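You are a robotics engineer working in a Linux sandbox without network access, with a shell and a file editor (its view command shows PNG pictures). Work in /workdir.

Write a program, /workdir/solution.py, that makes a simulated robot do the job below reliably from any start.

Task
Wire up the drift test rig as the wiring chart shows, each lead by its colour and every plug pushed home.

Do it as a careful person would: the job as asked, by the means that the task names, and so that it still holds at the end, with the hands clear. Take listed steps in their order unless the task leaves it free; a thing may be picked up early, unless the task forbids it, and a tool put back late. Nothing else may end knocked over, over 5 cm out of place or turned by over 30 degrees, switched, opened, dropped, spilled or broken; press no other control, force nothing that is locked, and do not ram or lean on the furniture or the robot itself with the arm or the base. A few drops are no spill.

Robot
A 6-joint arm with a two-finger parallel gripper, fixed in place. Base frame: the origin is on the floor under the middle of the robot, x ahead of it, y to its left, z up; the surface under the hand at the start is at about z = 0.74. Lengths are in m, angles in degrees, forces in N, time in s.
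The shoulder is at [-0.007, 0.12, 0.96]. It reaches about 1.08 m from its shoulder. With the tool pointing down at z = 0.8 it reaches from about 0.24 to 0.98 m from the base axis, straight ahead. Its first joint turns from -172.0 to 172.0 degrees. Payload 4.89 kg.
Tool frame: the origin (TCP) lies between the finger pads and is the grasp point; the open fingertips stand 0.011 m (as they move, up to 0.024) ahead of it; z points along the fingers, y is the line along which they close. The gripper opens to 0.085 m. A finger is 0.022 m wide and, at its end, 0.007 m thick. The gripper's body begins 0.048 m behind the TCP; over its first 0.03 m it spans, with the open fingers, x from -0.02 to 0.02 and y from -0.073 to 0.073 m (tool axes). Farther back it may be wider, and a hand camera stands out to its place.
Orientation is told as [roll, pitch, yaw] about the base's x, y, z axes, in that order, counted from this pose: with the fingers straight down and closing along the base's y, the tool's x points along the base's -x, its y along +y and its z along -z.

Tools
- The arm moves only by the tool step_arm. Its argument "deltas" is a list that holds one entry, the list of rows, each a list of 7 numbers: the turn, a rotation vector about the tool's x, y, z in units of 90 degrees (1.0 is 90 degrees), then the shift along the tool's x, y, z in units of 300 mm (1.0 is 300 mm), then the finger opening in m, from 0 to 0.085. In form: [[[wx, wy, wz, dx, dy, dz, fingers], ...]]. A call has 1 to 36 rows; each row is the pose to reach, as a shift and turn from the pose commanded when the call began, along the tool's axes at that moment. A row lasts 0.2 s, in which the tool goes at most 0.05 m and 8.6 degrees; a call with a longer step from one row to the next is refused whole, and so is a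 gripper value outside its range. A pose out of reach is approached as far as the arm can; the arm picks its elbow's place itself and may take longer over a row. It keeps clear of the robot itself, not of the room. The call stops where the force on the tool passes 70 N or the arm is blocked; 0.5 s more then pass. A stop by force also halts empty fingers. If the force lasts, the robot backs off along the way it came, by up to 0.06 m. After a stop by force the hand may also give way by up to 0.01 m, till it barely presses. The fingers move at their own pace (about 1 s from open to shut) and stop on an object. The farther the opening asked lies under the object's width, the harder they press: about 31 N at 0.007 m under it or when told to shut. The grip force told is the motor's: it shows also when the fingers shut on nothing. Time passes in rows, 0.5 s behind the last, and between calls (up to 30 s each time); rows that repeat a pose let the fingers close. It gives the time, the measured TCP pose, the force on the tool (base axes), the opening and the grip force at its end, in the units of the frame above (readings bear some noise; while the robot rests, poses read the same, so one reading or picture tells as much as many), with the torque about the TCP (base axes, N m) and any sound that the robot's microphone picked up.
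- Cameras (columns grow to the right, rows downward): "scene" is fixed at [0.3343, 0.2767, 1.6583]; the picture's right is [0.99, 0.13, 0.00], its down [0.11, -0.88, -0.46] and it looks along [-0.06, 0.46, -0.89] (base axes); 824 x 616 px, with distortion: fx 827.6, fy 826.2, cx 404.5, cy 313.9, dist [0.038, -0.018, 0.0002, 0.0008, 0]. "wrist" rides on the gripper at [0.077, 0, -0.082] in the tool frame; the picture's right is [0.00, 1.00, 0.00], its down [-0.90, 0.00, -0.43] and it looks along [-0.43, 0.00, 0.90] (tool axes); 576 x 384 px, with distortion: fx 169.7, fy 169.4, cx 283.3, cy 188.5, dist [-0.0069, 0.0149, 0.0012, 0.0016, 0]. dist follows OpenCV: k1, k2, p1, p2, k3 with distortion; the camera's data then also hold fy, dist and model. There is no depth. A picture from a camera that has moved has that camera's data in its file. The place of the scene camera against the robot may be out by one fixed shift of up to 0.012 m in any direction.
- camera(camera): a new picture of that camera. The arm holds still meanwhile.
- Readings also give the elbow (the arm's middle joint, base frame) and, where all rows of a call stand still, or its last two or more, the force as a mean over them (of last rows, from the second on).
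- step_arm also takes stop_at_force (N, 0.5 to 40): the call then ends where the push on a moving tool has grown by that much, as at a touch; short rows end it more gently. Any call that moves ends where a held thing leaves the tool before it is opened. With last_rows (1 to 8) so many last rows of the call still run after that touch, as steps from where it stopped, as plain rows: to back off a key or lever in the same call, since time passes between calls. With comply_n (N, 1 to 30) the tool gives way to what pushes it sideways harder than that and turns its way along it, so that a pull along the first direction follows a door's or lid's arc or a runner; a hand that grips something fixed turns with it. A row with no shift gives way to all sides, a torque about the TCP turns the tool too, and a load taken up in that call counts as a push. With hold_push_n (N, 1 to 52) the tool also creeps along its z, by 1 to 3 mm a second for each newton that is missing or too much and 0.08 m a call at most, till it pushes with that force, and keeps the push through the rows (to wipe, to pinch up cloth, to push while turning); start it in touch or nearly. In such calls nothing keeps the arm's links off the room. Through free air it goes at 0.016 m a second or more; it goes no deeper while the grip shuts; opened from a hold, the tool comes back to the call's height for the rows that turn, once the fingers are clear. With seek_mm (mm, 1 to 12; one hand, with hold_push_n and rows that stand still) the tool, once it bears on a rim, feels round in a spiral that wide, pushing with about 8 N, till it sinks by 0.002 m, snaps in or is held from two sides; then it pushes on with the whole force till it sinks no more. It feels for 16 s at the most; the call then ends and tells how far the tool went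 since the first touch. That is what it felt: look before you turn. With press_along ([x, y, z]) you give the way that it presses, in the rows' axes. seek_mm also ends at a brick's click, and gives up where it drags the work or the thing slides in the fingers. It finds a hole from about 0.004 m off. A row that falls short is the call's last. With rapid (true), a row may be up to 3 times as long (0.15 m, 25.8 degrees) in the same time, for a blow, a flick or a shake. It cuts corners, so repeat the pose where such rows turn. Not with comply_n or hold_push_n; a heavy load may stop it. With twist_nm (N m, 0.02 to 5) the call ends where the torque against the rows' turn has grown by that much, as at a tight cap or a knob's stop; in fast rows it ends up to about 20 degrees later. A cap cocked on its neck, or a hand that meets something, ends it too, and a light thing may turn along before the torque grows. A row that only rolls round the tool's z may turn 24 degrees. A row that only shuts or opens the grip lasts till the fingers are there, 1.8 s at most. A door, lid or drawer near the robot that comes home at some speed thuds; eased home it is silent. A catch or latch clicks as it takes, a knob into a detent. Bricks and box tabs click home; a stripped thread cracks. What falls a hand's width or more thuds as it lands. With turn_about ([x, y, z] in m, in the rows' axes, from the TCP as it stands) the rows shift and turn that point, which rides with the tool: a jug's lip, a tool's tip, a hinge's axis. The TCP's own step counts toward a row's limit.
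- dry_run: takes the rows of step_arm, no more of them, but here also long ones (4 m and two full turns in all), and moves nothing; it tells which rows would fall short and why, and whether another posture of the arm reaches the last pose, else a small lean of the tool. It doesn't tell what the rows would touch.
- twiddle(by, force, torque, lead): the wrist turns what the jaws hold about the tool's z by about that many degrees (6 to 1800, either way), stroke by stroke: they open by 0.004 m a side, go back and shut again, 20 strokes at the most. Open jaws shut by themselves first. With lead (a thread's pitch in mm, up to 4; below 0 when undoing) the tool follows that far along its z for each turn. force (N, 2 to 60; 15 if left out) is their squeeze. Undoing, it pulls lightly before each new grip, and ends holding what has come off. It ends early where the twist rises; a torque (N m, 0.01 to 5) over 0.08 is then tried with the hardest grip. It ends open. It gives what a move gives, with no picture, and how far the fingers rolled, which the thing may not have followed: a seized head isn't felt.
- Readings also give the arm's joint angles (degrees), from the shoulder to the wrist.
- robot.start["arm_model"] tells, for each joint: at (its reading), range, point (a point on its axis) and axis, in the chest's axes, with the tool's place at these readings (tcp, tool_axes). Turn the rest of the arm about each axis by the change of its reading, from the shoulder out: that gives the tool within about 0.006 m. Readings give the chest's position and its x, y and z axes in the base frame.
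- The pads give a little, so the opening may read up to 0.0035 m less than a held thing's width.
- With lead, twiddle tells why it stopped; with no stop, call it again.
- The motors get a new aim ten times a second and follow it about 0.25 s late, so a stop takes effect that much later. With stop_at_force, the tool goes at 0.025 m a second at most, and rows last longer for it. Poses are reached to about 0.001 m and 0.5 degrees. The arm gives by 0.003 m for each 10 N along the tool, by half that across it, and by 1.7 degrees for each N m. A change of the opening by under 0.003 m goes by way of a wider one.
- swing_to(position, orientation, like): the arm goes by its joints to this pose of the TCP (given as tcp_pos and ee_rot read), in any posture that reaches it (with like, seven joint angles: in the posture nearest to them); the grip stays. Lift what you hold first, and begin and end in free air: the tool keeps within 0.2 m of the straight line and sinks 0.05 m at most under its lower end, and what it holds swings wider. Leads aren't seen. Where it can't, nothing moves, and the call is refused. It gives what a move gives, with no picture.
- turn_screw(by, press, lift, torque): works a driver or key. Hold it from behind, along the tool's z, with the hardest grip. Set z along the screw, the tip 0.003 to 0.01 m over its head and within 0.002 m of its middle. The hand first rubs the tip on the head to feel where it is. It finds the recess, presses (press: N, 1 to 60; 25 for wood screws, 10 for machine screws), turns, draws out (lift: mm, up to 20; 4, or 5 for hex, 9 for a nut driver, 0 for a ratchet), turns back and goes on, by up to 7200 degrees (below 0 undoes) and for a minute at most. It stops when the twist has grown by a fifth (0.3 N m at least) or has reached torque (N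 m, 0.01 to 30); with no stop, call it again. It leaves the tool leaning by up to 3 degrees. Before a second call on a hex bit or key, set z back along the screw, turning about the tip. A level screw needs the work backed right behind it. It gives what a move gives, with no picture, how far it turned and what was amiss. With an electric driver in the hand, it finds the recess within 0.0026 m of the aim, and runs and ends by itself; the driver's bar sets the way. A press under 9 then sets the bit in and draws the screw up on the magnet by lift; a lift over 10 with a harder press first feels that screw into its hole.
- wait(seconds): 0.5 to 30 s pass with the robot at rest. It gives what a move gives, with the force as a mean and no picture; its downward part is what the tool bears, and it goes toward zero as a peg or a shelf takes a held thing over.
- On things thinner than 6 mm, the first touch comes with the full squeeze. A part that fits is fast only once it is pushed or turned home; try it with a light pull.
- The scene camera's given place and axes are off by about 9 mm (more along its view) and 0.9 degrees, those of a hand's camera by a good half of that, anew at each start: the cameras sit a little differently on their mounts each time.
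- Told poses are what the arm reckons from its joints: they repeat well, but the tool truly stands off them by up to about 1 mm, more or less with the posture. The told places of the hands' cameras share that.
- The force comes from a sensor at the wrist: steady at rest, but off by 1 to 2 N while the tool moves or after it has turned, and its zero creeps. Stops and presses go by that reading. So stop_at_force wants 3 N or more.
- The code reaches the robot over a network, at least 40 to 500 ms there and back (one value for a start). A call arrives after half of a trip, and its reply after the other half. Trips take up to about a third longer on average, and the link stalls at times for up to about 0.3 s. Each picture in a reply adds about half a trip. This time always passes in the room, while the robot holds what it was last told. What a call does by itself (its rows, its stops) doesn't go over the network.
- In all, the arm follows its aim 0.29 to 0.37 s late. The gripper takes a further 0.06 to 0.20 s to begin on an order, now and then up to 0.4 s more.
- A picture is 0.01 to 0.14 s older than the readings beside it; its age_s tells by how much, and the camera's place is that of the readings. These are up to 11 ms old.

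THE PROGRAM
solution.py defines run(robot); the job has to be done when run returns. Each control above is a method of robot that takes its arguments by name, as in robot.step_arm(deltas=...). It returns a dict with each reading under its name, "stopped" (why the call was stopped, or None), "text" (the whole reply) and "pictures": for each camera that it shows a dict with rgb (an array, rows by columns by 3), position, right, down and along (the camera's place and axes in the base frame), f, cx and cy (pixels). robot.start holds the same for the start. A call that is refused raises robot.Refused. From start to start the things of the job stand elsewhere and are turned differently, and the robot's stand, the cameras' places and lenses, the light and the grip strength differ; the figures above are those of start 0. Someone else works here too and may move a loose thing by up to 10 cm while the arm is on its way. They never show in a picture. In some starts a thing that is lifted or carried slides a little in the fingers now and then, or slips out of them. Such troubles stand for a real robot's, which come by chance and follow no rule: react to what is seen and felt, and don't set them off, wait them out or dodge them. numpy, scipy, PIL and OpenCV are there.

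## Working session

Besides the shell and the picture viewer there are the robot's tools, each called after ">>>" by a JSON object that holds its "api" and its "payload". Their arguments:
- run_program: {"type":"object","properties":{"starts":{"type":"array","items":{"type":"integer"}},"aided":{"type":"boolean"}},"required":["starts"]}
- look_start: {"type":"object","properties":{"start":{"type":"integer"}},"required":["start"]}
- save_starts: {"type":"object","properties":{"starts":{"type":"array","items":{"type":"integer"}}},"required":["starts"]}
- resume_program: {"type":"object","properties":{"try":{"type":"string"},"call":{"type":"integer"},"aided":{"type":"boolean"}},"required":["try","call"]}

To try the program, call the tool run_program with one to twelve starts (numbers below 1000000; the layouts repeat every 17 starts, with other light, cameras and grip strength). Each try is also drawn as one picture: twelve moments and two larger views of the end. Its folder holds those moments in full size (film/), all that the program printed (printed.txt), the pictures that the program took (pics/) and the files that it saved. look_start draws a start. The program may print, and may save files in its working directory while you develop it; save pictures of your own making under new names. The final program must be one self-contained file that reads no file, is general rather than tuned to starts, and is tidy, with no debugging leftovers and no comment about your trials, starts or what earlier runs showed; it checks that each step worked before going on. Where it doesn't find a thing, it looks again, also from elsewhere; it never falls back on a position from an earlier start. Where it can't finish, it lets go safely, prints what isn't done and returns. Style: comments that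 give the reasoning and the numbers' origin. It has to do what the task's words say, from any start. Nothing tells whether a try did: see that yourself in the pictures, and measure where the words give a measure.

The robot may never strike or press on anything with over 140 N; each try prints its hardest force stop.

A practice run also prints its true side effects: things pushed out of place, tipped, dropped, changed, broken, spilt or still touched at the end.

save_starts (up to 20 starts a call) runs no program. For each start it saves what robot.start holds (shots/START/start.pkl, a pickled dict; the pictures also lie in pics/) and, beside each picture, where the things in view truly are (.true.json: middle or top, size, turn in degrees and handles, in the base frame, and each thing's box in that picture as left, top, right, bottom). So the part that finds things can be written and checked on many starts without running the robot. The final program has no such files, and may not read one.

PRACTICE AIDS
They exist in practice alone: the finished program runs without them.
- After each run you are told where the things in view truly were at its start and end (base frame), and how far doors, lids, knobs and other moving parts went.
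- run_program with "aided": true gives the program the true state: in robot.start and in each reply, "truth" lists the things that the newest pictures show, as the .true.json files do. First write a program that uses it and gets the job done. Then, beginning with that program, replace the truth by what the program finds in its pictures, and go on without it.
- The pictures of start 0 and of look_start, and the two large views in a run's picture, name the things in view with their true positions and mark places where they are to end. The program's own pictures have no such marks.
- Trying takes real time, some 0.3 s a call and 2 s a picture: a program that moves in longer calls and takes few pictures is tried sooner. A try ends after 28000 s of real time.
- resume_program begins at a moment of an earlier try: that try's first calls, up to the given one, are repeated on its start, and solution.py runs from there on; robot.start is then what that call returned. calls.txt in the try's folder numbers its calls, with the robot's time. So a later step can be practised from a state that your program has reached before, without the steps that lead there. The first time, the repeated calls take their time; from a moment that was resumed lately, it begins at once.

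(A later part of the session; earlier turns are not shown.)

```bash
cd /workdir && grep '^@' runs/022*/out.txt | sed -E 's/  +/ /g'; grep -B6 "INJECT slip red" runs/021_start114/out.txt | sed -E 's/  +/ /g' | cut -c1-150
```

```text
@ 0 tcp [-95. -75. 127.] [162. -0. 50.] rl [-150, -74, 71] ; rl [-151, -73, 72] ; rp [-102, -116, 12] 59; rp [-104, -115, 12] 58; rp [-75, -81, 107] 90; rp [-76, -81, 107] 90
@ 4 tcp [-111. -72. 210.] [156. 0. 47.] rl [-170, -50, 139] ; rl [-172, -48, 140] ; rp [-179, -76, 36] 15; rp [-188, -72, 37] 14; rp [-92, -81, 189] 87
@ 8 tcp [-110. -66. 210.] [132. 0. 33.] rl [-163, -24, 153] ; rl [-163, -25, 152] ; rp [-170, -51, 56] 19; rp [-170, -54, 56] 21; rp [-99, -76, 185] 73
@ 12 tcp [-110. -56. 210.] [108. -0. 20.] rl [-148, 5, 168] ; rl [-149, 4, 168] ; rp [-107, -64, 182] 60; rp [-161, -16, 74] 18; rp [-161, -19, 74] 19
@ 16 tcp [-110. -49. 210.] [84. -0. 6.] rl [-127, 22, 183] ; rl [-127, 22, 184] ; rp [-110, -51, 180] 47; rp [-142, 8, 92] 16; rp [-143, 7, 91] 17
@ 20 tcp [-110. -40. 210.] [60. 0. -7.] rl [-103, 30, 200] ; rl [-104, 29, 199] ; rp [-108, -36, 180] 34; rp [-118, 22, 110] 15; rp [-120, 22, 109] 15
@ 24 tcp [-110. -32. 211.] [ 36. -0. -20.] rl [-87, 26, 215] ; rl [-88, 27, 215] ; rp [-101, -25, 183] 20; rp [-98, 25, 126] 13; rp [-99, 25, 126] 13
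@ 28 tcp [-110. -24. 210.] [ 12. -0. -34.] rl [-81, 20, 226] ; rl [-82, 20, 226] ; rp [-86, 21, 138] 12; rp [-87, 22, 137] 12; rp [-94, -21, 185] 7
@ 32 tcp [-110. -20. 209.] [ 0. -0. -40.] rl [-83, 20, 227] ; rp [-86, 21, 138] 12; rp [-91, -20, 187] 1
@ down rl [-156, -81, 2] ; rp [-81, -71, 5] 90; rp [-95, -132, 5] 90
 . #28 t=59.2 step<move<pick<plug_in<work [0.4649, 0.635, 0.78] [-0.7, 49.8, -125.4] F [-2.7, -2.0, 1.8] w 0.0244 0.1 q7 173.4 
 . #29 t=61.4 step<pick<plug_in<work [0.4755, 0.6506, 0.7647] [0.3, 50.1, -124.6] F [0.3, 0.3, -1.1] w 0.0244 0.0 q7 173.3 
 . #30 t=63.0 step<fingers<pick<plug_in<work [0.4755, 0.6505, 0.7647] [0.3, 50.1, -124.6] F [0.2, 0.3, -0.9] w 0.012 26.7 q7 173.3 
 > held Held(colour='red', tip=array([0.0126, 0. , 0.0468]), slant=np.float64(39.89926529520662), width=0.012) true-belief [ 0.4 -0.7 1.7] tilt 90
 ! #31 t=66.8 step<bad<move<carry<_faulty_carry [0.4724, 0.6515, 0.9478] [0.0, 24.5, -76.2] F [0.8, 0.9, -0.5] w 0.0299 0.1 q7 119.3 {'heard': 'thud'}
 ! #32 t=67.9 step<bad<move<carry<_faulty_carry [0.4722, 0.6515, 0.9484] [0.1, 24.6, -76.3] F [0.4, 1.1, -0.3] w 0.0299 0.1 q7 119.4 {'heard': 'thud, 
INJECT slip red first [-94. -69. 172.]
```

```bash
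cd /workdir && cat dev/build.sh && wc -l src/*.py && cat src/a_base.py src/b_arm.py
```

```text
#!/bin/bash
# build.sh -> dev build (logs out.txt, log.pkl, cal.pkl); build.sh final -> clean file
cd /workdir
if [ "$1" = final ]; then cat src/*.py | grep -v '^ *DEBUG(' > solution.py; else cat src/*.py $1 dev/hook.py > solution.py; fi
python3 -m py_compile solution.py && wc -l solution.py
   94 src/a_base.py
  132 src/b_arm.py
  201 src/c_rig.py
  215 src/d_plug.py
  150 src/e_plan.py
  538 src/f_job.py
 1330 total
"""Wire up the drift test rig as its chart shows.

The sockets face up and the plugs lie flat, so each plug is pinched with the hand leaning along it;
half a turn of the wrist then points the pin down while the hand stays on the robot's side of the
rig, away from the chart. A lead is springy and keeps its U: with one plug in, the other hangs pin
down in front of the rig, where it is found and pinched in the same way.

Once the rig is found, everything is told in the rig's frame: the origin is on the bench under the
leftmost socket, x points to the chart, y to the left and z up. Metres, degrees and newtons.
"""
import itertools
from collections import namedtuple

import cv2
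import numpy as np
from scipy.optimize import least_squares
from scipy.spatial.transform import Rotation

# ---------------------------------------------------------------------------------------------
# The things' make, measured in rectified pictures of the wrist camera.

BENCH_Z = 0.74   # base frame, from the robot's description; the sockets' fit corrects it
TOP = 0.046      # height of the devices' tops over the bench
SOCKET_NAMES = ("stick jig X", "stick jig Y", "logger 1", "logger 2", "logger 3", "logger 5 V",
                "trigger jig OUT", "power supply 5 V")
SOCKETS = np.array([[0.0, -y, TOP] for y in (0, 0.036, 0.087, 0.123, 0.159, 0.195, 0.25, 0.309)])
# The rig from above, as rectangles: x from, x to, y from, y to, RGB.
RIG_PAINT = ((-0.021, 0.069, -0.060, 0.018, (125, 160, 100)),    # stick jig
             (-0.021, 0.069, -0.216, -0.068, (220, 220, 215)),   # logger
             (0.035, 0.063, -0.206, -0.077, (45, 55, 45)),       # its display
             (-0.021, 0.069, -0.276, -0.224, (235, 155, 70)),    # trigger jig
             (-0.021, 0.069, -0.334, -0.284, (160, 165, 170)))   # power supply
# The chart leans back. Its rectangles run up the sheet, then to the left of the sheet's middle.
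CHART_LEAN, CHART_HALF_WIDTH, CHART_HEIGHT = 28.5, 0.21, 0.265
CHART_PAINT = ((0.163, 0.255, 0.106, 0.190, (120, 145, 100)),
               (0.163, 0.255, -0.132, -0.075, (215, 140, 65)),
               (0.163, 0.255, -0.196, -0.140, (145, 145, 150)))
# Its terminals are drawn in the sockets' order, each as a dot in the colour of its lead.
CHART_DOTS = np.array([[0.178, y, 0.0] for y in
                       (0.169, 0.13, 0.074, 0.035, -0.004, -0.044, -0.103, -0.168)])
COLOURS = ("red", "yellow", "blue", "black")
HALF_WIDTH, HALF_LENGTH = 0.006, 0.011    # of a plug's square body
RELIEF = 0.011                            # length of the cone between body and cable
PIN = {"red": 0.014, "yellow": 0.014, "blue": 0.014, "black": 0.0095}

# The gripper, from the robot's description.
OPEN, AJAR, NARROW = 0.085, 0.024, 0.018      # the last two leave a plug 6 and 3 mm a side
SLIT = 0.01                                   # leaves a cable 3 mm a side
CAMERA_AT = np.array([0.077, 0.0, -0.082])
PAD_CORNER = np.array([-0.011, 0.0, 0.024])   # of the nearly shut fingertips, away from the camera
DOWN = np.diag([-1.0, 1.0, -1.0])             # the tool's axes at zero roll, pitch and yaw
X, Y, Z = np.eye(3)


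class Trouble(Exception):
    """A step did not work; the text says what was seen or felt."""


# ---------------------------------------------------------------------------------------------
# Geometry

def unit(v):
    return v / (np.linalg.norm(v, axis=-1, keepdims=True) + 1e-12)


def turn(axis, degrees):
    return Rotation.from_rotvec(np.asarray(axis) * degrees, degrees=True).as_matrix()


def wrap(degrees):
    return (degrees + 180.0) % 360.0 - 180.0


def angle_between(axes_a, axes_b):
    return np.degrees(Rotation.from_matrix(axes_a.T @ axes_b).magnitude())


def ramp(value, zero_at, one_at):
    return np.clip((value - zero_at) / (one_at - zero_at), 0.0, 1.0)


def grid(*ticks):
    return np.stack(np.meshgrid(*ticks, indexing="ij"), axis=-1)


def attitude(yaw, roll, lean):
    """The tool's axes. A positive lean raises the camera; at no roll the fingers close level."""
    return turn(Z, yaw) @ turn(X, roll) @ turn(Y, lean) @ DOWN


def attitude_angles(axes):
    return Rotation.from_matrix(axes @ DOWN).as_euler("ZXY", degrees=True)


# ---------------------------------------------------------------------------------------------
# The arm

LEAST_ELBOW = 14   # a straighter elbow has to swing fast for the last few mm of reach


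class Arm:
    """Moves the tool to poses that are told in a frame of choice, minding the joints' ranges."""

    def __init__(self, robot):
        self.robot = robot
        self.reading = robot.start
        self.sounds = ""   # what the microphone has picked up since this was last cleared
        self.grip = min(OPEN, robot.start["gripper_width"])
        self.origin, self.frame = np.zeros(3), np.eye(3)
        model = robot.start["arm_model"]
        point = np.array(model["point"])
        self.ranges = np.array(model["range"])
        self.foot = np.array(robot.start["chest position"]) + point[0]
        self.upper_arm = np.linalg.norm(np.cross(point[3] - point[1], model["axis"][1]))
        self.forearm = np.linalg.norm(np.cross(point[4] - point[3], model["axis"][1]))
        self.wrist_aside = (point[6] - point[0]) @ model["axis"][1]
        self.wrist_link = (point[4] - point[6]) @ model["axis"][5]
        self.hand_length = (model["tcp"] - point[5]) @ model["axis"][6]

    @property
    def place(self):
        return (self.reading["tcp_pos"] - self.origin) @ self.frame

    @property
    def axes(self):
        told = Rotation.from_euler("xyz", self.reading["ee_rot"], degrees=True).as_matrix()
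        return self.frame.T @ told @ DOWN

    @property
    def force(self):
        return np.array(self.reading.get("mean force", self.reading["contact_force"])) @ self.frame

    @property
    def width(self):
        return self.reading["gripper_width"]

    @property
    def last_joint(self):
        return self.reading["joint angles"][6]

    def joints(self, place, axes):
        """The joint angles for a pose, with the elbow up and the wrist as at the start."""
        across, _, ahead = (self.frame @ axes).T
        wrist = self.origin + self.frame @ place - self.hand_length * ahead - self.foot
        aside = min(1.0, self.wrist_aside / np.hypot(wrist[0], wrist[1]))
        swivel = np.arctan2(wrist[1], wrist[0]) - np.arcsin(aside)
        out = np.array([np.cos(swivel), np.sin(swivel), 0.0])
        hinge = np.array([-out[1], out[0], 0.0])
        link = unit(np.cross(hinge, ahead))
        end = wrist + self.wrist_link * link
        reach, height = end @ out, end[2]
        a, b = self.upper_arm, self.forearm
        elbow = np.arccos(np.clip((reach ** 2 + height ** 2 - a * a - b * b) / (2 * a * b), -1, 1))
        shoulder = np.arctan2(reach, height) - np.arctan2(b * np.sin(elbow), a + b * np.cos(elbow))
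        nod = shoulder + elbow + np.arctan2(-link[2], -link @ out)
        twist = np.arctan2(np.cross(link, across) @ ahead, link @ across)
        return np.degrees([swivel, shoulder, 0.0, elbow, nod, np.arccos(hinge @ ahead), twist])

    def reaches(self, place, axes):
        """Whether every joint stays 1.5 degrees short of its ends (the third is a dummy)."""
        joints = self.joints(place, axes)
        spare = np.minimum(joints - self.ranges[:, 0], self.ranges[:, 1] - joints)
        return np.delete(spare, 2).min() > 1.5 and joints[3] > LEAST_ELBOW

    def drawn_in(self, place, axes):
        """The place, drawn toward the robot as far as needed to keep the elbow bent."""
        inward = unit(((self.foot - self.origin) @ self.frame - place) * (1, 1, 0))
        for _ in range(50):
            if self.joints(place, axes)[3] > LEAST_ELBOW:
                break
            place = place + 0.003 * inward
        return place

    def eased(self, place, axes, twist):
        """The axes, rolled as far as needed to keep the last joint on the side where twist lies."""
        needed = twist + wrap(self.joints(place, axes)[6] - twist)
        allowed = np.clip(needed, self.ranges[6, 0] + 1.5, self.ranges[6, 1] - 1.5)
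        return axes @ turn(Z, allowed - needed)

    def rows(self, way, step, turn_step):
        """Poses along straight lines; the yaw goes round the way that the last joint allows."""
        rows, place, axes = [], self.place, self.axes
        for goal, goal_axes in way:
            joints, angles = self.joints(place, axes), attitude_angles(axes)
            joint_change = self.joints(goal, goal_axes) - joints
            change = attitude_angles(goal_axes) - angles
            yaw_by_joints = joint_change[0] - joint_change[6]
            change[0] = yaw_by_joints + wrap(change[0] - yaw_by_joints)
            count = int(max(np.linalg.norm(goal - place) / step,
                            np.linalg.norm(change) / turn_step)) + 1
            for part in np.arange(1, count + 1) / count:
                at = place + part * (goal - place)
                turned = self.eased(at, attitude(*(angles + part * change)),
                                    joints[6] + part * joint_change[6])
                rows.append((self.drawn_in(at, turned), turned))
            place, axes = rows[-1]
        return rows

    def step(self, deltas, **options):
        self.reading = self.robot.step_arm(deltas=[deltas], **options)
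        self.sounds += str(self.reading.get("heard", ""))

    def go(self, *way, grip=None, step=0.035, turn_step=7.0, rest=0, **options):
        """Go through the poses (place, axes). Returns why the arm did not get there, or None."""
        if grip is not None:
            self.grip = grip
        rows = self.rows(way, step, turn_step)
        rows += rows[-1:] * rest
        for first in range(0, len(rows), 36):
            place, axes = self.place, self.axes
            deltas = [np.r_[Rotation.from_matrix(axes.T @ row_axes).as_rotvec(degrees=True) / 90,
                            (at - place) @ axes / 0.3, self.grip].tolist()
                      for at, row_axes in rows[first:first + 36]]
            self.step(deltas, **options)
            if self.reading["stopped"]:
                return self.reading["stopped"]
        return "out of reach" if np.linalg.norm(self.place - rows[-1][0]) > 0.01 else None

    def shift(self, by, **options):
        return self.go((self.place + by, self.axes), **options)

    def fingers(self, opening):
        self.grip = opening
        self.step([[0.0] * 6 + [opening]])
```

```bash
cd /workdir && cat src/c_rig.py
```

```text
# ---------------------------------------------------------------------------------------------
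# Pictures

class View:
    """A picture with its camera, in the frame (origin, frame).

    mount is the camera's error on its mount: a shift and a rotation vector in its own axes.
    """

    def __init__(self, picture, mount=np.zeros(6), origin=np.zeros(3), frame=np.eye(3)):
        told = np.column_stack([picture["right"], picture["down"], picture["along"]])
        self.picture = picture
        self.rgb = np.asarray(picture["rgb"], np.float32)
        self.eye = (picture["position"] + told @ mount[:3] - origin) @ frame
        self.axes = frame.T @ told @ Rotation.from_rotvec(mount[3:]).as_matrix()

    def project(self, points):
        """Column and row of points, by OpenCV's lens model; what lies behind lands outside."""
        lens = self.picture
        k1, k2, p1, p2, k3 = (float(k) for k in lens.get("dist", np.zeros(5)))
        seen = (points - self.eye.astype(points.dtype)) @ self.axes.astype(points.dtype)
        depth = np.maximum(seen[..., 2], 1e-4)
        a, b = seen[..., 0] / depth, seen[..., 1] / depth
        # The polynomial holds only as far as the picture's corners.
        r2 = np.minimum(a * a + b * b, 1.2 * (lens["cx"] ** 2 + lens["cy"] ** 2) / lens["f"] ** 2)
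        gain = 1 + r2 * (k1 + r2 * (k2 + r2 * k3)) + np.clip(2 * (p1 * b + p2 * a), -0.1, 0.1)
        return np.stack([lens["f"] * (a * gain + p2 * r2) + lens["cx"],
                         lens.get("fy", lens["f"]) * (b * gain + p1 * r2) + lens["cy"]], axis=-1)

    def sample(self, image, points):
        """The image's values where the points are seen; NaN outside the picture."""
        pixels = self.project(points).reshape(-1, 2).astype(np.float32)
        count = len(pixels)
        # remap takes no map with a side over 32767, so the list is folded into rows.
        folded = np.pad(pixels, ((0, 256 - count % 256), (0, 0))).reshape(-1, 256, 2)
        values = cv2.remap(image, folded, None, cv2.INTER_LINEAR, borderValue=(np.nan,) * 3)
        values = values.reshape(-1, *image.shape[2:])[:count]
        return values.reshape(points.shape[:-1] + image.shape[2:])

    def ray(self, pixel):
        lens = self.picture
        matrix = np.array([[lens["f"], 0, lens["cx"]], [0, lens.get("fy", lens["f"]), lens["cy"]],
                           [0, 0, 1.0]])
        plain = cv2.undistortPoints(np.array([[pixel]], float), matrix,
                                    np.array(lens.get("dist", np.zeros(5)), float))
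        return self.axes @ unit(np.r_[plain[0, 0], 1.0])

    def at_height(self, pixel, z):
        ray = self.ray(pixel)
        return self.eye + ray * (z - self.eye[2]) / min(ray[2], -0.05)


def likeness(rgb, colour):
    """How much white-balanced pixels look like a lead of that colour, from 0 to 1."""
    red, green, blue = np.moveaxis(rgb, -1, 0)
    warmth = (red - blue) / (red + 15)
    # Green's place between blue and red is about 0 for the red lead, 0.5 for the orange jig and
    # for wood, and 0.8 for the yellow lead; shade and grey blur leave it as it is.
    hue = (green - blue) / np.maximum(red - blue, 1)
    if colour == "red":
        return ramp(warmth, 0.1, 0.6) * ramp(hue, 0.38, 0.18)
    if colour == "yellow":
        return ramp(warmth, 0.15, 0.7) * ramp(hue, 0.58, 0.72) * ramp(hue, 1.25, 0.95)
    if colour == "blue":
        return ramp((blue - red) / (blue + 15), 0.17, 0.6)
    bright = np.maximum(np.maximum(red, green), blue)
    grey = ramp((bright - np.minimum(np.minimum(red, green), blue)) / (bright + 25), 0.42, 0.18)
    return grey * ramp(np.log((bright + 10) / 45), 1.4, 0.0)


def likeness_to_paint(seen, paint):
    """Correlation of rows of seen colours with painted ones; blind to exposure and colour cast."""
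    known = np.isfinite(seen)
    mean = np.nansum(seen, -2, keepdims=True) / np.maximum(known.sum(-2, keepdims=True), 1)
    seen, paint = np.where(known, seen - mean, 0.0), paint - paint.mean(0)
    # Hue tells more than brightness, which shadows change, so half of the brightness is taken out.
    seen, paint = (c - 0.5 * c.mean(-1, keepdims=True) for c in (seen, paint))
    spread = np.sqrt((seen ** 2).sum((-2, -1)) * (paint ** 2).sum())
    return (seen * paint).sum((-2, -1)) / (spread + 1e-6)


def green_spots(view):
    """The middles of the largest green patches: the stick jig, and its box on the chart."""
    red, green, blue = cv2.split(np.log(cv2.GaussianBlur(view.rgb, (0, 0), 1.5) + 20))
    # Most of the room is about grey, so the picture's medians tell the camera's colour cast.
    mask = ((green - red > np.median(green - red) + 0.11)
            & (green - blue > np.median(green - blue) + 0.12))
    _, _, stats, middles = cv2.connectedComponentsWithStats(mask.astype(np.uint8))
    areas = stats[1:, cv2.CC_STAT_AREA]
    return [middles[1 + k] for k in np.argsort(-areas)[:6] if areas[k] > 80]


# ---------------------------------------------------------------------------------------------
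# Finding the rig and the chart

def painted(points, rectangles, ground):
    paint = np.full(points.shape, ground)
    for x0, x1, y0, y1, colour in rectangles:
        paint[np.all((points[:, :2] > (x0, y0)) & (points[:, :2] < (x1, y1)), axis=1)] = colour
    return paint


def match_paint(view, points, paint, greens, floor):
    """Lay a painted thing that stands at the height floor over each green patch of a picture.

    greens are points of the thing where such a patch's middle may lie.
    Returns the best (likeness, origin, yaw).
    """
    def best_of(poses):
        laid = np.array([(points - green) @ turn(Z, yaw).T + (x, y, z) for x, y, yaw in poses])
        scores = likeness_to_paint(view.sample(view.rgb, laid), paint)
        return scores.max(), poses[scores.argmax()]

    found = [(0.0, np.zeros(3), 0.0)]
    moves = grid(*[(-1, 0, 1)] * 3).reshape(-1, 3)
    for spot, green in itertools.product(green_spots(view), greens):
        *middle, z = view.at_height(spot, floor + green[2])
        score, pose = best_of(np.array([(*middle, yaw) for yaw in range(-180, 180, 4)]))
        for size in np.repeat([8, 4, 2, 1, 0.5], 3):
            score, pose = best_of(pose + size * moves * (0.002, 0.002, 0.5))
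        origin = np.r_[pose[:2], floor + green[2]] - turn(Z, pose[2]) @ green
        found.append((score, origin, pose[2]))
    return max(found, key=lambda match: match[0])


def match_rig(view):
    points = grid(np.arange(-0.0285, 0.078, 0.005), np.arange(-0.3425, 0.03, 0.005), [TOP])
    points = points.reshape(-1, 3)
    # From a low camera the green patch is mostly the stick jig's front.
    greens = np.array([[0.024, -0.021, 0.04], [0.005, -0.021, 0.035]])
    return match_paint(view, points, painted(points, RIG_PAINT, 110.0), greens, BENCH_Z)


def read_chart(view, white):
    """The chart's origin and yaw, and the colour of each of its terminals (None if unclear)."""
    sheet = turn(Y, CHART_LEAN - 90).T
    flat = grid(np.arange(0.1455, 0.27, 0.005), np.arange(-0.2025, 0.205, 0.005), [0.0])
    flat = flat.reshape(-1, 3)
    score, origin, yaw = match_paint(view, flat @ sheet, painted(flat, CHART_PAINT, 210.0),
                                     [(0.21, 0.148, 0.0) @ sheet], 0.0)
    within_dot = grid(*[(-0.002, 0, 0.002)] * 2, [0.0]).reshape(-1, 3)
    dots = origin + (CHART_DOTS[:, None] + within_dot) @ sheet @ turn(Z, yaw).T
    seen = view.sample(view.rgb, dots) / white
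    votes = np.array([likeness(seen, colour).mean(1) for colour in COLOURS]).T
    return origin, yaw, [COLOURS[vote.argmax()] if score > 0.5 and vote.max() > 0.3 else None
                         for vote in votes]


def find_hole(view, near, within):
    """The pixel of the small dark spot near a point of a level top, or None."""
    ticks = np.arange(-40, 41) * 0.0003
    offsets = grid(ticks, ticks, [0.0])[:, :, 0]
    patch = view.sample(view.rgb, near + offsets).max(-1)
    if not np.isfinite(patch).all() or np.percentile(patch, 12) < 0.55 * np.percentile(patch, 90):
        return None   # out of the picture, or partly behind a finger
    patch = cv2.GaussianBlur(patch, (0, 0), 2)
    # Closing with a disc of 9 mm wipes out a hole and leaves the top's own brightness.
    top = cv2.morphologyEx(patch, cv2.MORPH_CLOSE,
                           cv2.getStructuringElement(cv2.MORPH_ELLIPSE, (31, 31)))
    dark = (top - patch) / (top + 10)
    spot = cv2.GaussianBlur(dark, (0, 0), 4) * (np.linalg.norm(offsets, axis=-1) < within)
    peak = np.unravel_index(spot.argmax(), spot.shape)
    if spot[peak] < 0.12:
        return None
    weight = ramp(dark / dark[peak], 0.4, 0.7)
    weight *= np.linalg.norm(offsets - offsets[peak], axis=-1) < 0.005
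    return view.project(near + np.tensordot(weight, offsets, 2) / weight.sum())


def fit_rig(pictures, origin, yaw):
    """Fit the rig's pose and the wrist camera's error on its mount to the sockets seen.

    The pictures are taken up one by one, so that each is searched with what the earlier ones
    told. Returns origin, yaw, mount and, for each picture, how many sockets agree within a pixel.
    """
    def sockets(guess):
        return guess[:3] + SOCKETS @ turn(Z, guess[3]).T

    def misses(guess):
        return [View(picture, guess[4:]).project(sockets(guess))[which] - pixels
                for picture, which, pixels in sightings]

    def residuals(guess):
        # A pixel is good to about 0.3; the mount is told to about 5 mm and half a degree.
        told = np.r_[(guess[2] - BENCH_Z) / 0.01, guess[4:7] / 0.005, guess[7:] / 0.01]
        return np.r_[np.concatenate(misses(guess)).ravel() / 0.3, told]

    best = np.r_[origin, yaw, np.zeros(6)]
    rounds = [(pictures[:count + 1], 0.008) for count in range(len(pictures))]
    for some, within in rounds + [(pictures, 0.003)]:
        sightings = []
        for picture in some:
            view = View(picture, best[4:])
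            holes = [find_hole(view, socket, within) for socket in sockets(best)]
            which = [k for k, hole in enumerate(holes) if hole is not None]
            sightings.append((picture, which, np.reshape([holes[k] for k in which], (-1, 2))))
        best = least_squares(residuals, best, loss="soft_l1", x_scale="jac").x
    agreeing = [int((np.linalg.norm(miss, axis=1) < 1.0).sum()) for miss in misses(best)]
    return best[:3], best[3], best[4:], agreeing
```

```bash
cd /workdir && cat src/d_plug.py src/e_plan.py
```

```text
# ---------------------------------------------------------------------------------------------
# Finding plugs

# A plug's frame: the origin is the middle of its body, z runs along the pin.
Plug = namedtuple("Plug", "colour middle axes score")

# The rig's black parts as boxes (low corner, high corner): stick, display and trigger.
BLACK_PARTS = np.array([[(0.036, -0.034, TOP), (0.064, -0.006, 0.083)],
                        [(0.034, -0.207, TOP), (0.064, -0.076, TOP)],
                        [(0.034, -0.261, TOP), (0.068, -0.239, 0.070)]])
# With the row of devices and the plate under it.
RIG_SOLIDS = np.r_[BLACK_PARTS, [[(-0.021, -0.334, 0), (0.069, 0.018, TOP)],
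                                 [(-0.027, -0.345, 0), (0.075, 0.029, 0.005)]]]


def corners(box):
    return grid(*np.transpose(box)).reshape(-1, 3)


def box_distance(points, boxes):
    """The distance of each point (first index) from each box (second); below 0 inside."""
    beyond = np.maximum(boxes[:, 0] - points[:, None], points[:, None] - boxes[:, 1])
    return np.linalg.norm(np.maximum(beyond, 0), axis=-1) + np.minimum(beyond.max(-1), 0)


def rig_clearance(points):
    """How far each point is from the bench and the rig."""
    return np.minimum(box_distance(points, RIG_SOLIDS).min(1), points[:, 2])


def hand_boxes(opening):
    """The hand as boxes in the tool frame; the first two are the pads."""
    tip = PAD_CORNER[2] - 0.013 * (opening / OPEN) ** 2.5   # the fingers swing back as they open
    inner = opening / 2
    finger = [[(-0.011, inner, tip - 0.038), (0.011, inner + 0.007, tip)],
              [(-0.008, inner + 0.007, tip - 0.038), (0.008, inner + 0.015, tip - 0.004)],
              [(-0.020, inner - 0.002, -0.048), (0.020, inner + 0.034, tip - 0.036)]]
    boxes = [np.sort(np.multiply(box, (1, side, 1)), axis=0) for box in finger for side in (1, -1)]
    return np.array(boxes + [[(-0.020, -0.068, -0.078), (0.020, 0.068, -0.048)],    # palm
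                             [(-0.040, -0.040, -0.170), (0.040, 0.040, -0.078)],    # body
                             [(-0.058, -0.058, -0.300), (0.058, 0.058, -0.170)],    # wrist
                             [(-0.058, -0.017, -0.113), (-0.040, 0.017, -0.074)],   # connector
                             [(0.040, -0.015, -0.113), (0.100, 0.015, -0.074)]])    # camera


class Sight(View):
    """A picture of the wrist camera with a map of each lead's colour; NaN where it can't tell."""

    def __init__(self, picture, mount, arm, white):
        super().__init__(picture, mount, arm.origin, arm.frame)
        # The camera sets its exposure anew for each picture; the bench is scaled to mid grey.
        bench = grid(np.arange(-0.2, -0.03, 0.01), np.arange(-0.33, 0.1, 0.01), [0.0])
        greys = self.sample(self.rgb, bench).mean(-1)
        greys = greys[greys > 60]
        rgb = self.rgb / np.float32(white * (np.median(greys) / 125 if greys.size > 30 else 1))
        self.maps = {colour: likeness(rgb, colour) for colour in COLOURS}
        self.maps["black"][self.covered(corners(box) for box in BLACK_PARTS)] = np.nan
        hand = self.covered(arm.place + corners(box) @ arm.axes.T
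                             for box in hand_boxes(arm.width)[:7])
        for image in self.maps.values():
            image[hand] = np.nan

    def covered(self, solids):
        mask = np.zeros(self.rgb.shape[:2], np.uint8)
        for points in solids:
            if ((points - self.eye) @ self.axes[:, 2]).min() > 0.01:
                cv2.fillConvexPoly(mask, cv2.convexHull(self.project(points).astype(np.int32)), 1)
        return cv2.dilate(mask, np.ones((5, 5), np.uint8)) > 0


def carve(sights, colour, points, least):
    """Those points that have the colour in every sight that shows them, and in two at least."""
    shown = np.zeros(len(points))
    for sight in sights:
        value = sight.sample(sight.maps[colour], points)
        keep = ~(value < least)
        points, shown = points[keep], (shown + np.isfinite(value))[keep]
    return points[shown >= 2]


def thick_spots(sights, colour, points, count):
    """Places where all sights show a lump as thick as a plug: not a cable, not a wide patch."""
    points = carve(sights, colour, points, 0.35)
    ring = np.radians(np.arange(0, 360, 45))[:, None, None].astype(np.float32)
    total, shown = np.zeros((2, len(points)))
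    for sight in sights:
        ray = unit(points - sight.eye.astype(np.float32))
        side = unit(np.cross(ray, sight.axes[:, 1].astype(np.float32)))
        spokes = np.cos(ring) * side + np.sin(ring) * np.cross(ray, side)
        inside = sight.sample(sight.maps[colour], points + 0.004 * spokes)
        outside = sight.sample(sight.maps[colour], points + 0.012 * spokes)
        lump = np.sort(inside, axis=0)[:4].mean(0) - np.fmax(outside[:4], outside[4:]).min(0)
        total += np.nan_to_num(lump)
        shown += np.isfinite(lump)
    score = total / (shown + 1)
    spots = []
    while len(spots) < count and score.max(initial=0) > 0.08:
        spots.append(points[score.argmax()])
        score[np.linalg.norm(points - spots[-1], axis=1) < 0.017] = 0
    return spots


def plug_outline():
    """Points for testing a plug's outline: place, direction, radius and two faces' normals.

    An edge of the body, rounded by 1 mm, is on the outline where just one of its faces is seen.
    The relief and the first 10 mm of cable are round: they have no faces and are always on it.
    """
    core = np.array([HALF_WIDTH, HALF_WIDTH, HALF_LENGTH]) - 0.001
    rows = []
    for one, other, along, stations in ((X, Y, Z, (-0.008, -0.003, 0.003, 0.008)),
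                                        (X, Z, Y, (-0.0038, 0.0038)), (Y, Z, X, (-0.0038, 0.0038))):
        for a, b, station in itertools.product((-1, 1), (-1, 1), stations):
            rows.append((core * (a * one + b * other) + station * along, along, 0.001,
                         a * one, b * other))
    for back, radius in ((0.004, 0.0035), (0.008, 0.003), (0.014, 0.002), (0.02, 0.002)):
        rows += [(-(HALF_LENGTH + back) * Z, a * Z, radius, 0 * Z, 0 * Z) for a in (-1, 1)]
    return [np.array(column, np.float32) for column in zip(*rows)]


OUTLINE = plug_outline()


def outline_scores(sights, colour, middles, axes, gap, swell=0.0):
    """For many poses: along how much of the outline the colour drops from inside to outside.

    It is read gap pixels to either side. swell is how many pixels blur has widened the patch by.
    """
    place, along, radius, one, other = OUTLINE
    middles, axes = middles.astype(np.float32)[:, None], axes.astype(np.float32)
    pixels = np.float32(np.reshape([-gap, gap], (2, 1, 1)) + np.reshape(swell, (-1, 1)))
    # Black differs from the shaded bench by about a third of what the colours do.
    clear_drop = 0.28 if colour == "black" else 0.7
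    total = weights = 1e-9
    for sight in sights:
        to_eye = (sight.eye.astype(np.float32) - middles) @ axes - place
        distance = np.linalg.norm(to_eye, axis=-1)
        normal = np.cross(along, to_eye)
        length = np.linalg.norm(normal, axis=-1) + 1e-9
        normal /= np.where((normal * (one + other)).sum(-1) < 0, -length, length)[..., None]
        offsets = np.maximum(radius + pixels * distance / sight.picture["f"], -abs(one).sum(-1))
        points = middles + (place + offsets[..., None] * normal) @ axes.swapaxes(1, 2)
        inside, outside = sight.sample(sight.maps[colour], points)
        drop = np.tanh((inside - outside) / clear_drop)
        weight = ((to_eye * one).sum(-1) * (to_eye * other).sum(-1) <= 0) * length / distance
        total = total + (weight * np.nan_to_num(drop)).sum(-1)
        # What is hidden counts a little against a pose, or hiding its misfits would pay.
        weights = weights + (weight * np.where(np.isnan(drop), 0.25, 1.0)).sum(-1)
    return total / weights


def fit_plug(sights, colour, spot, random):
    """The best plug pose near a spot: try all attitudes, then close in by cross-entropy."""
    def close_in(middle, start_axes, spread, gaps):
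        mean, cover = np.zeros(7), np.diag(np.repeat(spread, (3, 3, 1))) ** 2
        for gap in gaps:
            tried = random.multivariate_normal(mean, cover, 200)
            turned = start_axes @ Rotation.from_rotvec(tried[:, 3:6]).as_matrix()
            result = outline_scores(sights, colour, middle + tried[:, :3], turned, gap,
                                    np.clip(tried[:, 6], -0.5, 1.0))
            best = tried[np.argsort(-result)[:28]]
            cover = 0.3 * cover + 0.7 * (best - mean).T @ (best - mean) / len(best)
            mean = best.mean(0)
        return Plug(colour, middle + mean[:3],
                    start_axes @ Rotation.from_rotvec(mean[3:6]).as_matrix(), result.max())

    middles = spot + random.normal(0, 0.002, (2500, 3))
    axes = Rotation.random(len(middles), random).as_matrix()
    scores = outline_scores(sights, colour, middles, axes, 2.5)
    # The body alone fits either way round, so three starts at least 40 degrees apart are followed.
    rough = []
    for _ in range(3):
        k = scores.argmax()
        rough.append(close_in(middles[k], axes[k], (0.002, 0.2, 0.1), (2.5, 2.0, 2.0, 1.5, 1.5)))
        scores[axes[:, :, 2] @ axes[k, :, 2] > 0.77] = -1
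    plug = max(rough, key=lambda found: found.score)
    plug = close_in(plug.middle, plug.axes, (0.0008, 0.1, 0.3), [1.5] * 3 + [1.0] * 9)
    return plug._replace(score=plug.score * solidity(sights, plug))


def solidity(sights, plug):
    """The share of the plug's body that has its colour; none if it would lie inside the rig."""
    inner = grid(*[(-0.003, 0.003)] * 2, (-0.008, -0.003, 0.003, 0.008)).reshape(-1, 3)
    inner = plug.middle + inner @ plug.axes.T
    seen = np.array([sight.sample(sight.maps[plug.colour], inner) for sight in sights])
    if np.isfinite(seen).sum() < 1.5 * len(inner) or rig_clearance(inner).min() < -0.001:
        return 0.0
    return np.nanmean(ramp(seen, 0.1, 0.3))


def find_plugs(sights, colour, low, high):
    """Plugs fitted to the five thickest spots of a colour within a box, the surest first."""
    points = grid(*[np.arange(a, b, 0.004, dtype=np.float32) for a, b in zip(low, high)])
    random = np.random.default_rng(0)
    fits = [fit_plug(sights, colour, spot, random)
            for spot in thick_spots(sights, colour, points.reshape(-1, 3), 5)]
    plugs = []
    for plug in sorted(fits, key=lambda found: -found.score):
        if all(np.linalg.norm(plug.middle - other.middle) > 0.011 for other in plugs):
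            plugs.append(plug)
    return plugs


def seating_gap(sights, colour, socket):
    """How far the plug's body stands over the device at a socket, or None if none is there."""
    ticks = (-0.001, 0, 0.001)
    poses = grid(ticks, ticks, np.arange(0, 0.012, 0.0004), range(0, 90, 15), (-0.6, 0.3))
    poses = poses.reshape(-1, 5)
    axes = Rotation.from_euler("z", poses[:, 3:4], degrees=True).as_matrix() @ DOWN
    scores = outline_scores(sights, colour, SOCKETS[socket] + HALF_LENGTH * Z + poses[:, :3],
                            axes, 1.5, poses[:, 4])
    DEBUG("seating", scores.max(), poses[scores.argmax()])
    return poses[scores > scores.max() - 0.03, 2].mean() if scores.max() > 0.33 else None


# ---------------------------------------------------------------------------------------------
# Choosing a grip

# A makeshift grip can't plug in and only serves to lay the plug down better.
Grip = namedtuple("Grip", "plug place axes opening makeshift cost")

# Beyond this lean the camera (plugging in) or the wrist (picking up) comes too near the bench.
MOST_LEAN = 56
WALL = 0.19   # y of the wall left of the bench; the rig is screwed down, so this doesn't change
ARCHES = np.array([[(-0.035, -0.33, 0.0), (0.035, 0.02, 0.15)]])   # where plugged-in leads stand


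def hand_points(opening):
    """Points on the hand's boxes, and how much room each needs beyond what the pads need."""
    boxes = hand_boxes(opening)
    points = [grid(*np.linspace(low, high, 4).T).reshape(-1, 3) for low, high in boxes]
    room = [0.0] * 4 + [0.002] * 2 + [0.005] * (len(boxes) - 6)
    return np.concatenate(points), np.repeat(room, 64)


def clearance(hand, place, axes, chart):
    """The hand's least spare room against bench, rig, wall and chart (origin, yaw)."""
    points = place + hand[0] @ axes.T
    ahead, aside, up = ((points - chart[0]) @ turn(Z, chart[1])).T
    lean = np.radians(CHART_LEAN)
    to_chart = np.max([up * np.sin(lean) - ahead * np.cos(lean), abs(aside) - CHART_HALF_WIDTH,
                       up - CHART_HEIGHT], axis=0)
    # Wall and chart are known less well, and the stick and the trigger must not be touched.
    shunned = np.min([to_chart, WALL - points[:, 1],
                      box_distance(points, BLACK_PARTS[::2]).min(1)], axis=0)
    return (np.minimum(rig_clearance(points), shunned - 0.008) - hand[1]).min()


def clutter_near(sights, plug):
    """Points, 2.5 mm apart, on the leads round a plug, without the plug and its cable's start."""
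    ticks = np.arange(-0.06, 0.06, 0.0025)
    points = grid(plug.middle[0] + ticks, plug.middle[1] + ticks,
                  np.arange(0.002, plug.middle[2] + 0.06, 0.0025)).reshape(-1, 3)
    points = np.concatenate([carve(sights, colour, points, 0.65 if colour == "black" else 0.5)
                             for colour in COLOURS])
    local = (points - plug.middle) @ plug.axes
    behind = np.maximum(-local[:, 2] - HALF_LENGTH - RELIEF, 0)
    own = (np.hypot(local[:, 0], local[:, 1]) < 0.0095 + 0.3 * behind) & (local[:, 2] < 0.025)
    # Carving leaves a roof over the plug: what all sights show within its outline is its own.
    size = np.array([HALF_WIDTH, HALF_WIDTH, HALF_LENGTH]) + 0.001
    body = plug.middle + corners([-size - RELIEF * Z, size]) @ plug.axes.T
    own |= np.all([sight.sample(np.float32(sight.covered([body])), points) != 0
                   for sight in sights], axis=0)
    return points[~own & (rig_clearance(points) > 0.0015)]


def pin_points(plug):
    """Points on a plug's bare pin, which has no colour to carve, as dense as those on a cable."""
    along = np.arange(HALF_LENGTH, HALF_LENGTH + PIN[plug.colour], 0.001)
    return plug.middle + np.outer(along, plug.axes[:, 2])


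def settled(plug):
    """A plug that lies on the bench lies flat on one face, which is surer than its fit."""
    pin = plug.axes[:, 2].copy()
    if plug.middle[2] > HALF_WIDTH + 0.003 or abs(pin[2]) > 0.15:
        return plug
    if abs(pin[2]) < 0.05:
        pin = unit(pin * (1, 1, 0))
    side = unit(np.cross(Z, pin))
    height = HALF_WIDTH + HALF_LENGTH * abs(pin[2])
    return plug._replace(middle=np.r_[plug.middle[:2], height],
                         axes=np.column_stack([np.cross(side, pin), side, pin]))


def grip_choices():
    """Ways to pinch a plug as (cost, roll, slant, skew, depth, back, opening), the best first.

    roll is round the pin, from a face; shutting fingers square a plug that is rolled or skewed.
    slant is the angle from the tool's z to the pin, toward the camera.
    depth is how far the pads' corner reaches past the plug's axis; the bench allows 4.5 mm.
    back moves the pads from the body onto the cable, for a plug with no room beside it.
    """
    choices = []
    for roll, slant, skew, depth, (back, opening, cost) in itertools.product(
            range(0, 360, 15), (25, 32, 40, 48, 55, 75, 90, 105), (0, -5, 5, -10, 10),
            (0.0065, 0.0045, 0.0025),
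            ((0, AJAR, 0), (0, NARROW, 1), (0.028, NARROW, 17), (0.028, SLIT, 18))):
        cost += ((wrap(4 * roll) / 100) ** 2 + abs(slant - 40) / 20 + 8 * (slant > MOST_LEAN)
                 + (skew / 5) ** 2 + ((0.0065 - depth) / 0.003) ** 2)
        choices.append((cost, roll, slant, skew, depth, back, opening))
    return sorted(choices)


GRIP_CHOICES = grip_choices()


def plan_grip(arm, plug, clutter, chart, failed, most_twist):
    """The cheapest grip that keeps the hand clear, within that turn of the wrist, or None."""
    plug = settled(plug)
    hands = {opening: hand_points(opening) for opening in (AJAR, NARROW, SLIT)}
    best = None
    for cost, roll, slant, skew, depth, back, opening in GRIP_CHOICES:
        if best and cost >= best.cost:
            break
        side = plug.axes @ turn(Z, roll) @ turn(X, skew)
        axes = side @ turn(Y, -slant)
        if -axes[2, 2] < np.cos(np.radians(MOST_LEAN)):
            continue
        # The pads' other corner stays 3 mm behind the plug's face, which has to meet the device.
        behind = back + 0.003 + 0.022 * np.sin(np.radians(slant))
        place = plug.middle + side @ (-depth, 0, HALF_LENGTH - behind) - axes @ PAD_CORNER
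        if (clearance(hands[opening], place, axes, chart) < 0.001 or not arm.reaches(place, axes)
                or abs(arm.joints(place, axes)[6] - arm.last_joint) > most_twist):
            continue
        # What didn't help isn't readily repeated: the plug is taken otherwise, or its fellow is.
        makeshift = back > 0 or slant > MOST_LEAN
        for grip in failed:
            same = np.linalg.norm(grip.place - place) < 0.02 and angle_between(grip.axes, axes) < 45
            cost += 5 * (grip.plug.colour == plug.colour and (same or makeshift and grip.makeshift))
        # The hand's bulk should keep out of where the plugged-in leads stand.
        bulk = place + hands[opening][0][6 * 64:] @ axes.T
        cost += 4 * ramp(box_distance(bulk, ARCHES).min(), 0.0, -0.025)
        boxes = hand_boxes(opening)
        boxes[0, 0, 1] = boxes[1, 1, 1] = 0.0   # with the space that the pads sweep
        near = ramp(box_distance((clutter - place) @ axes, boxes), 0.003, 0.0)
        # 10 mm of cable is about 10 points. What the pads would pinch or land on counts most.
        cost += 1.2 * np.sqrt(near[:, :2].max(1).sum() + 0.2 * near[:, 2:].max(1).sum())
        if best is None or cost < best.cost:
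            best = Grip(plug, place, axes, opening, makeshift, cost)
    return best


def buried(sights, plug, plugs):
    """The share of a lead that has to come out from under others when that plug is lifted.

    Where another lies across it, its colour falls into two patches, one at each of its plugs.
    """
    shares = []
    for sight, other in itertools.product(sights, plugs):
        _, patches = cv2.connectedComponents(np.uint8(sight.maps[plug.colour] > 0.2))
        near, far = sight.sample(np.float32(patches), np.array([plug.middle, other.middle]))
        if np.linalg.norm(other.middle - plug.middle) > 0.01 and near * far > 0:
            if near == far:
                return 0.0
            sizes = np.bincount(patches.ravel())[[round(near), round(far)]]
            shares.append(sizes[1] / sizes.sum())
    return np.median(shares) if shares else 0.3


def outskirts(plug):
    """A plug's middle, and about where its cable runs: straight back for 0.1 m to the bend."""
    return plug.middle - np.outer((0.0, 0.05, 0.1), plug.axes[:, 2])
```

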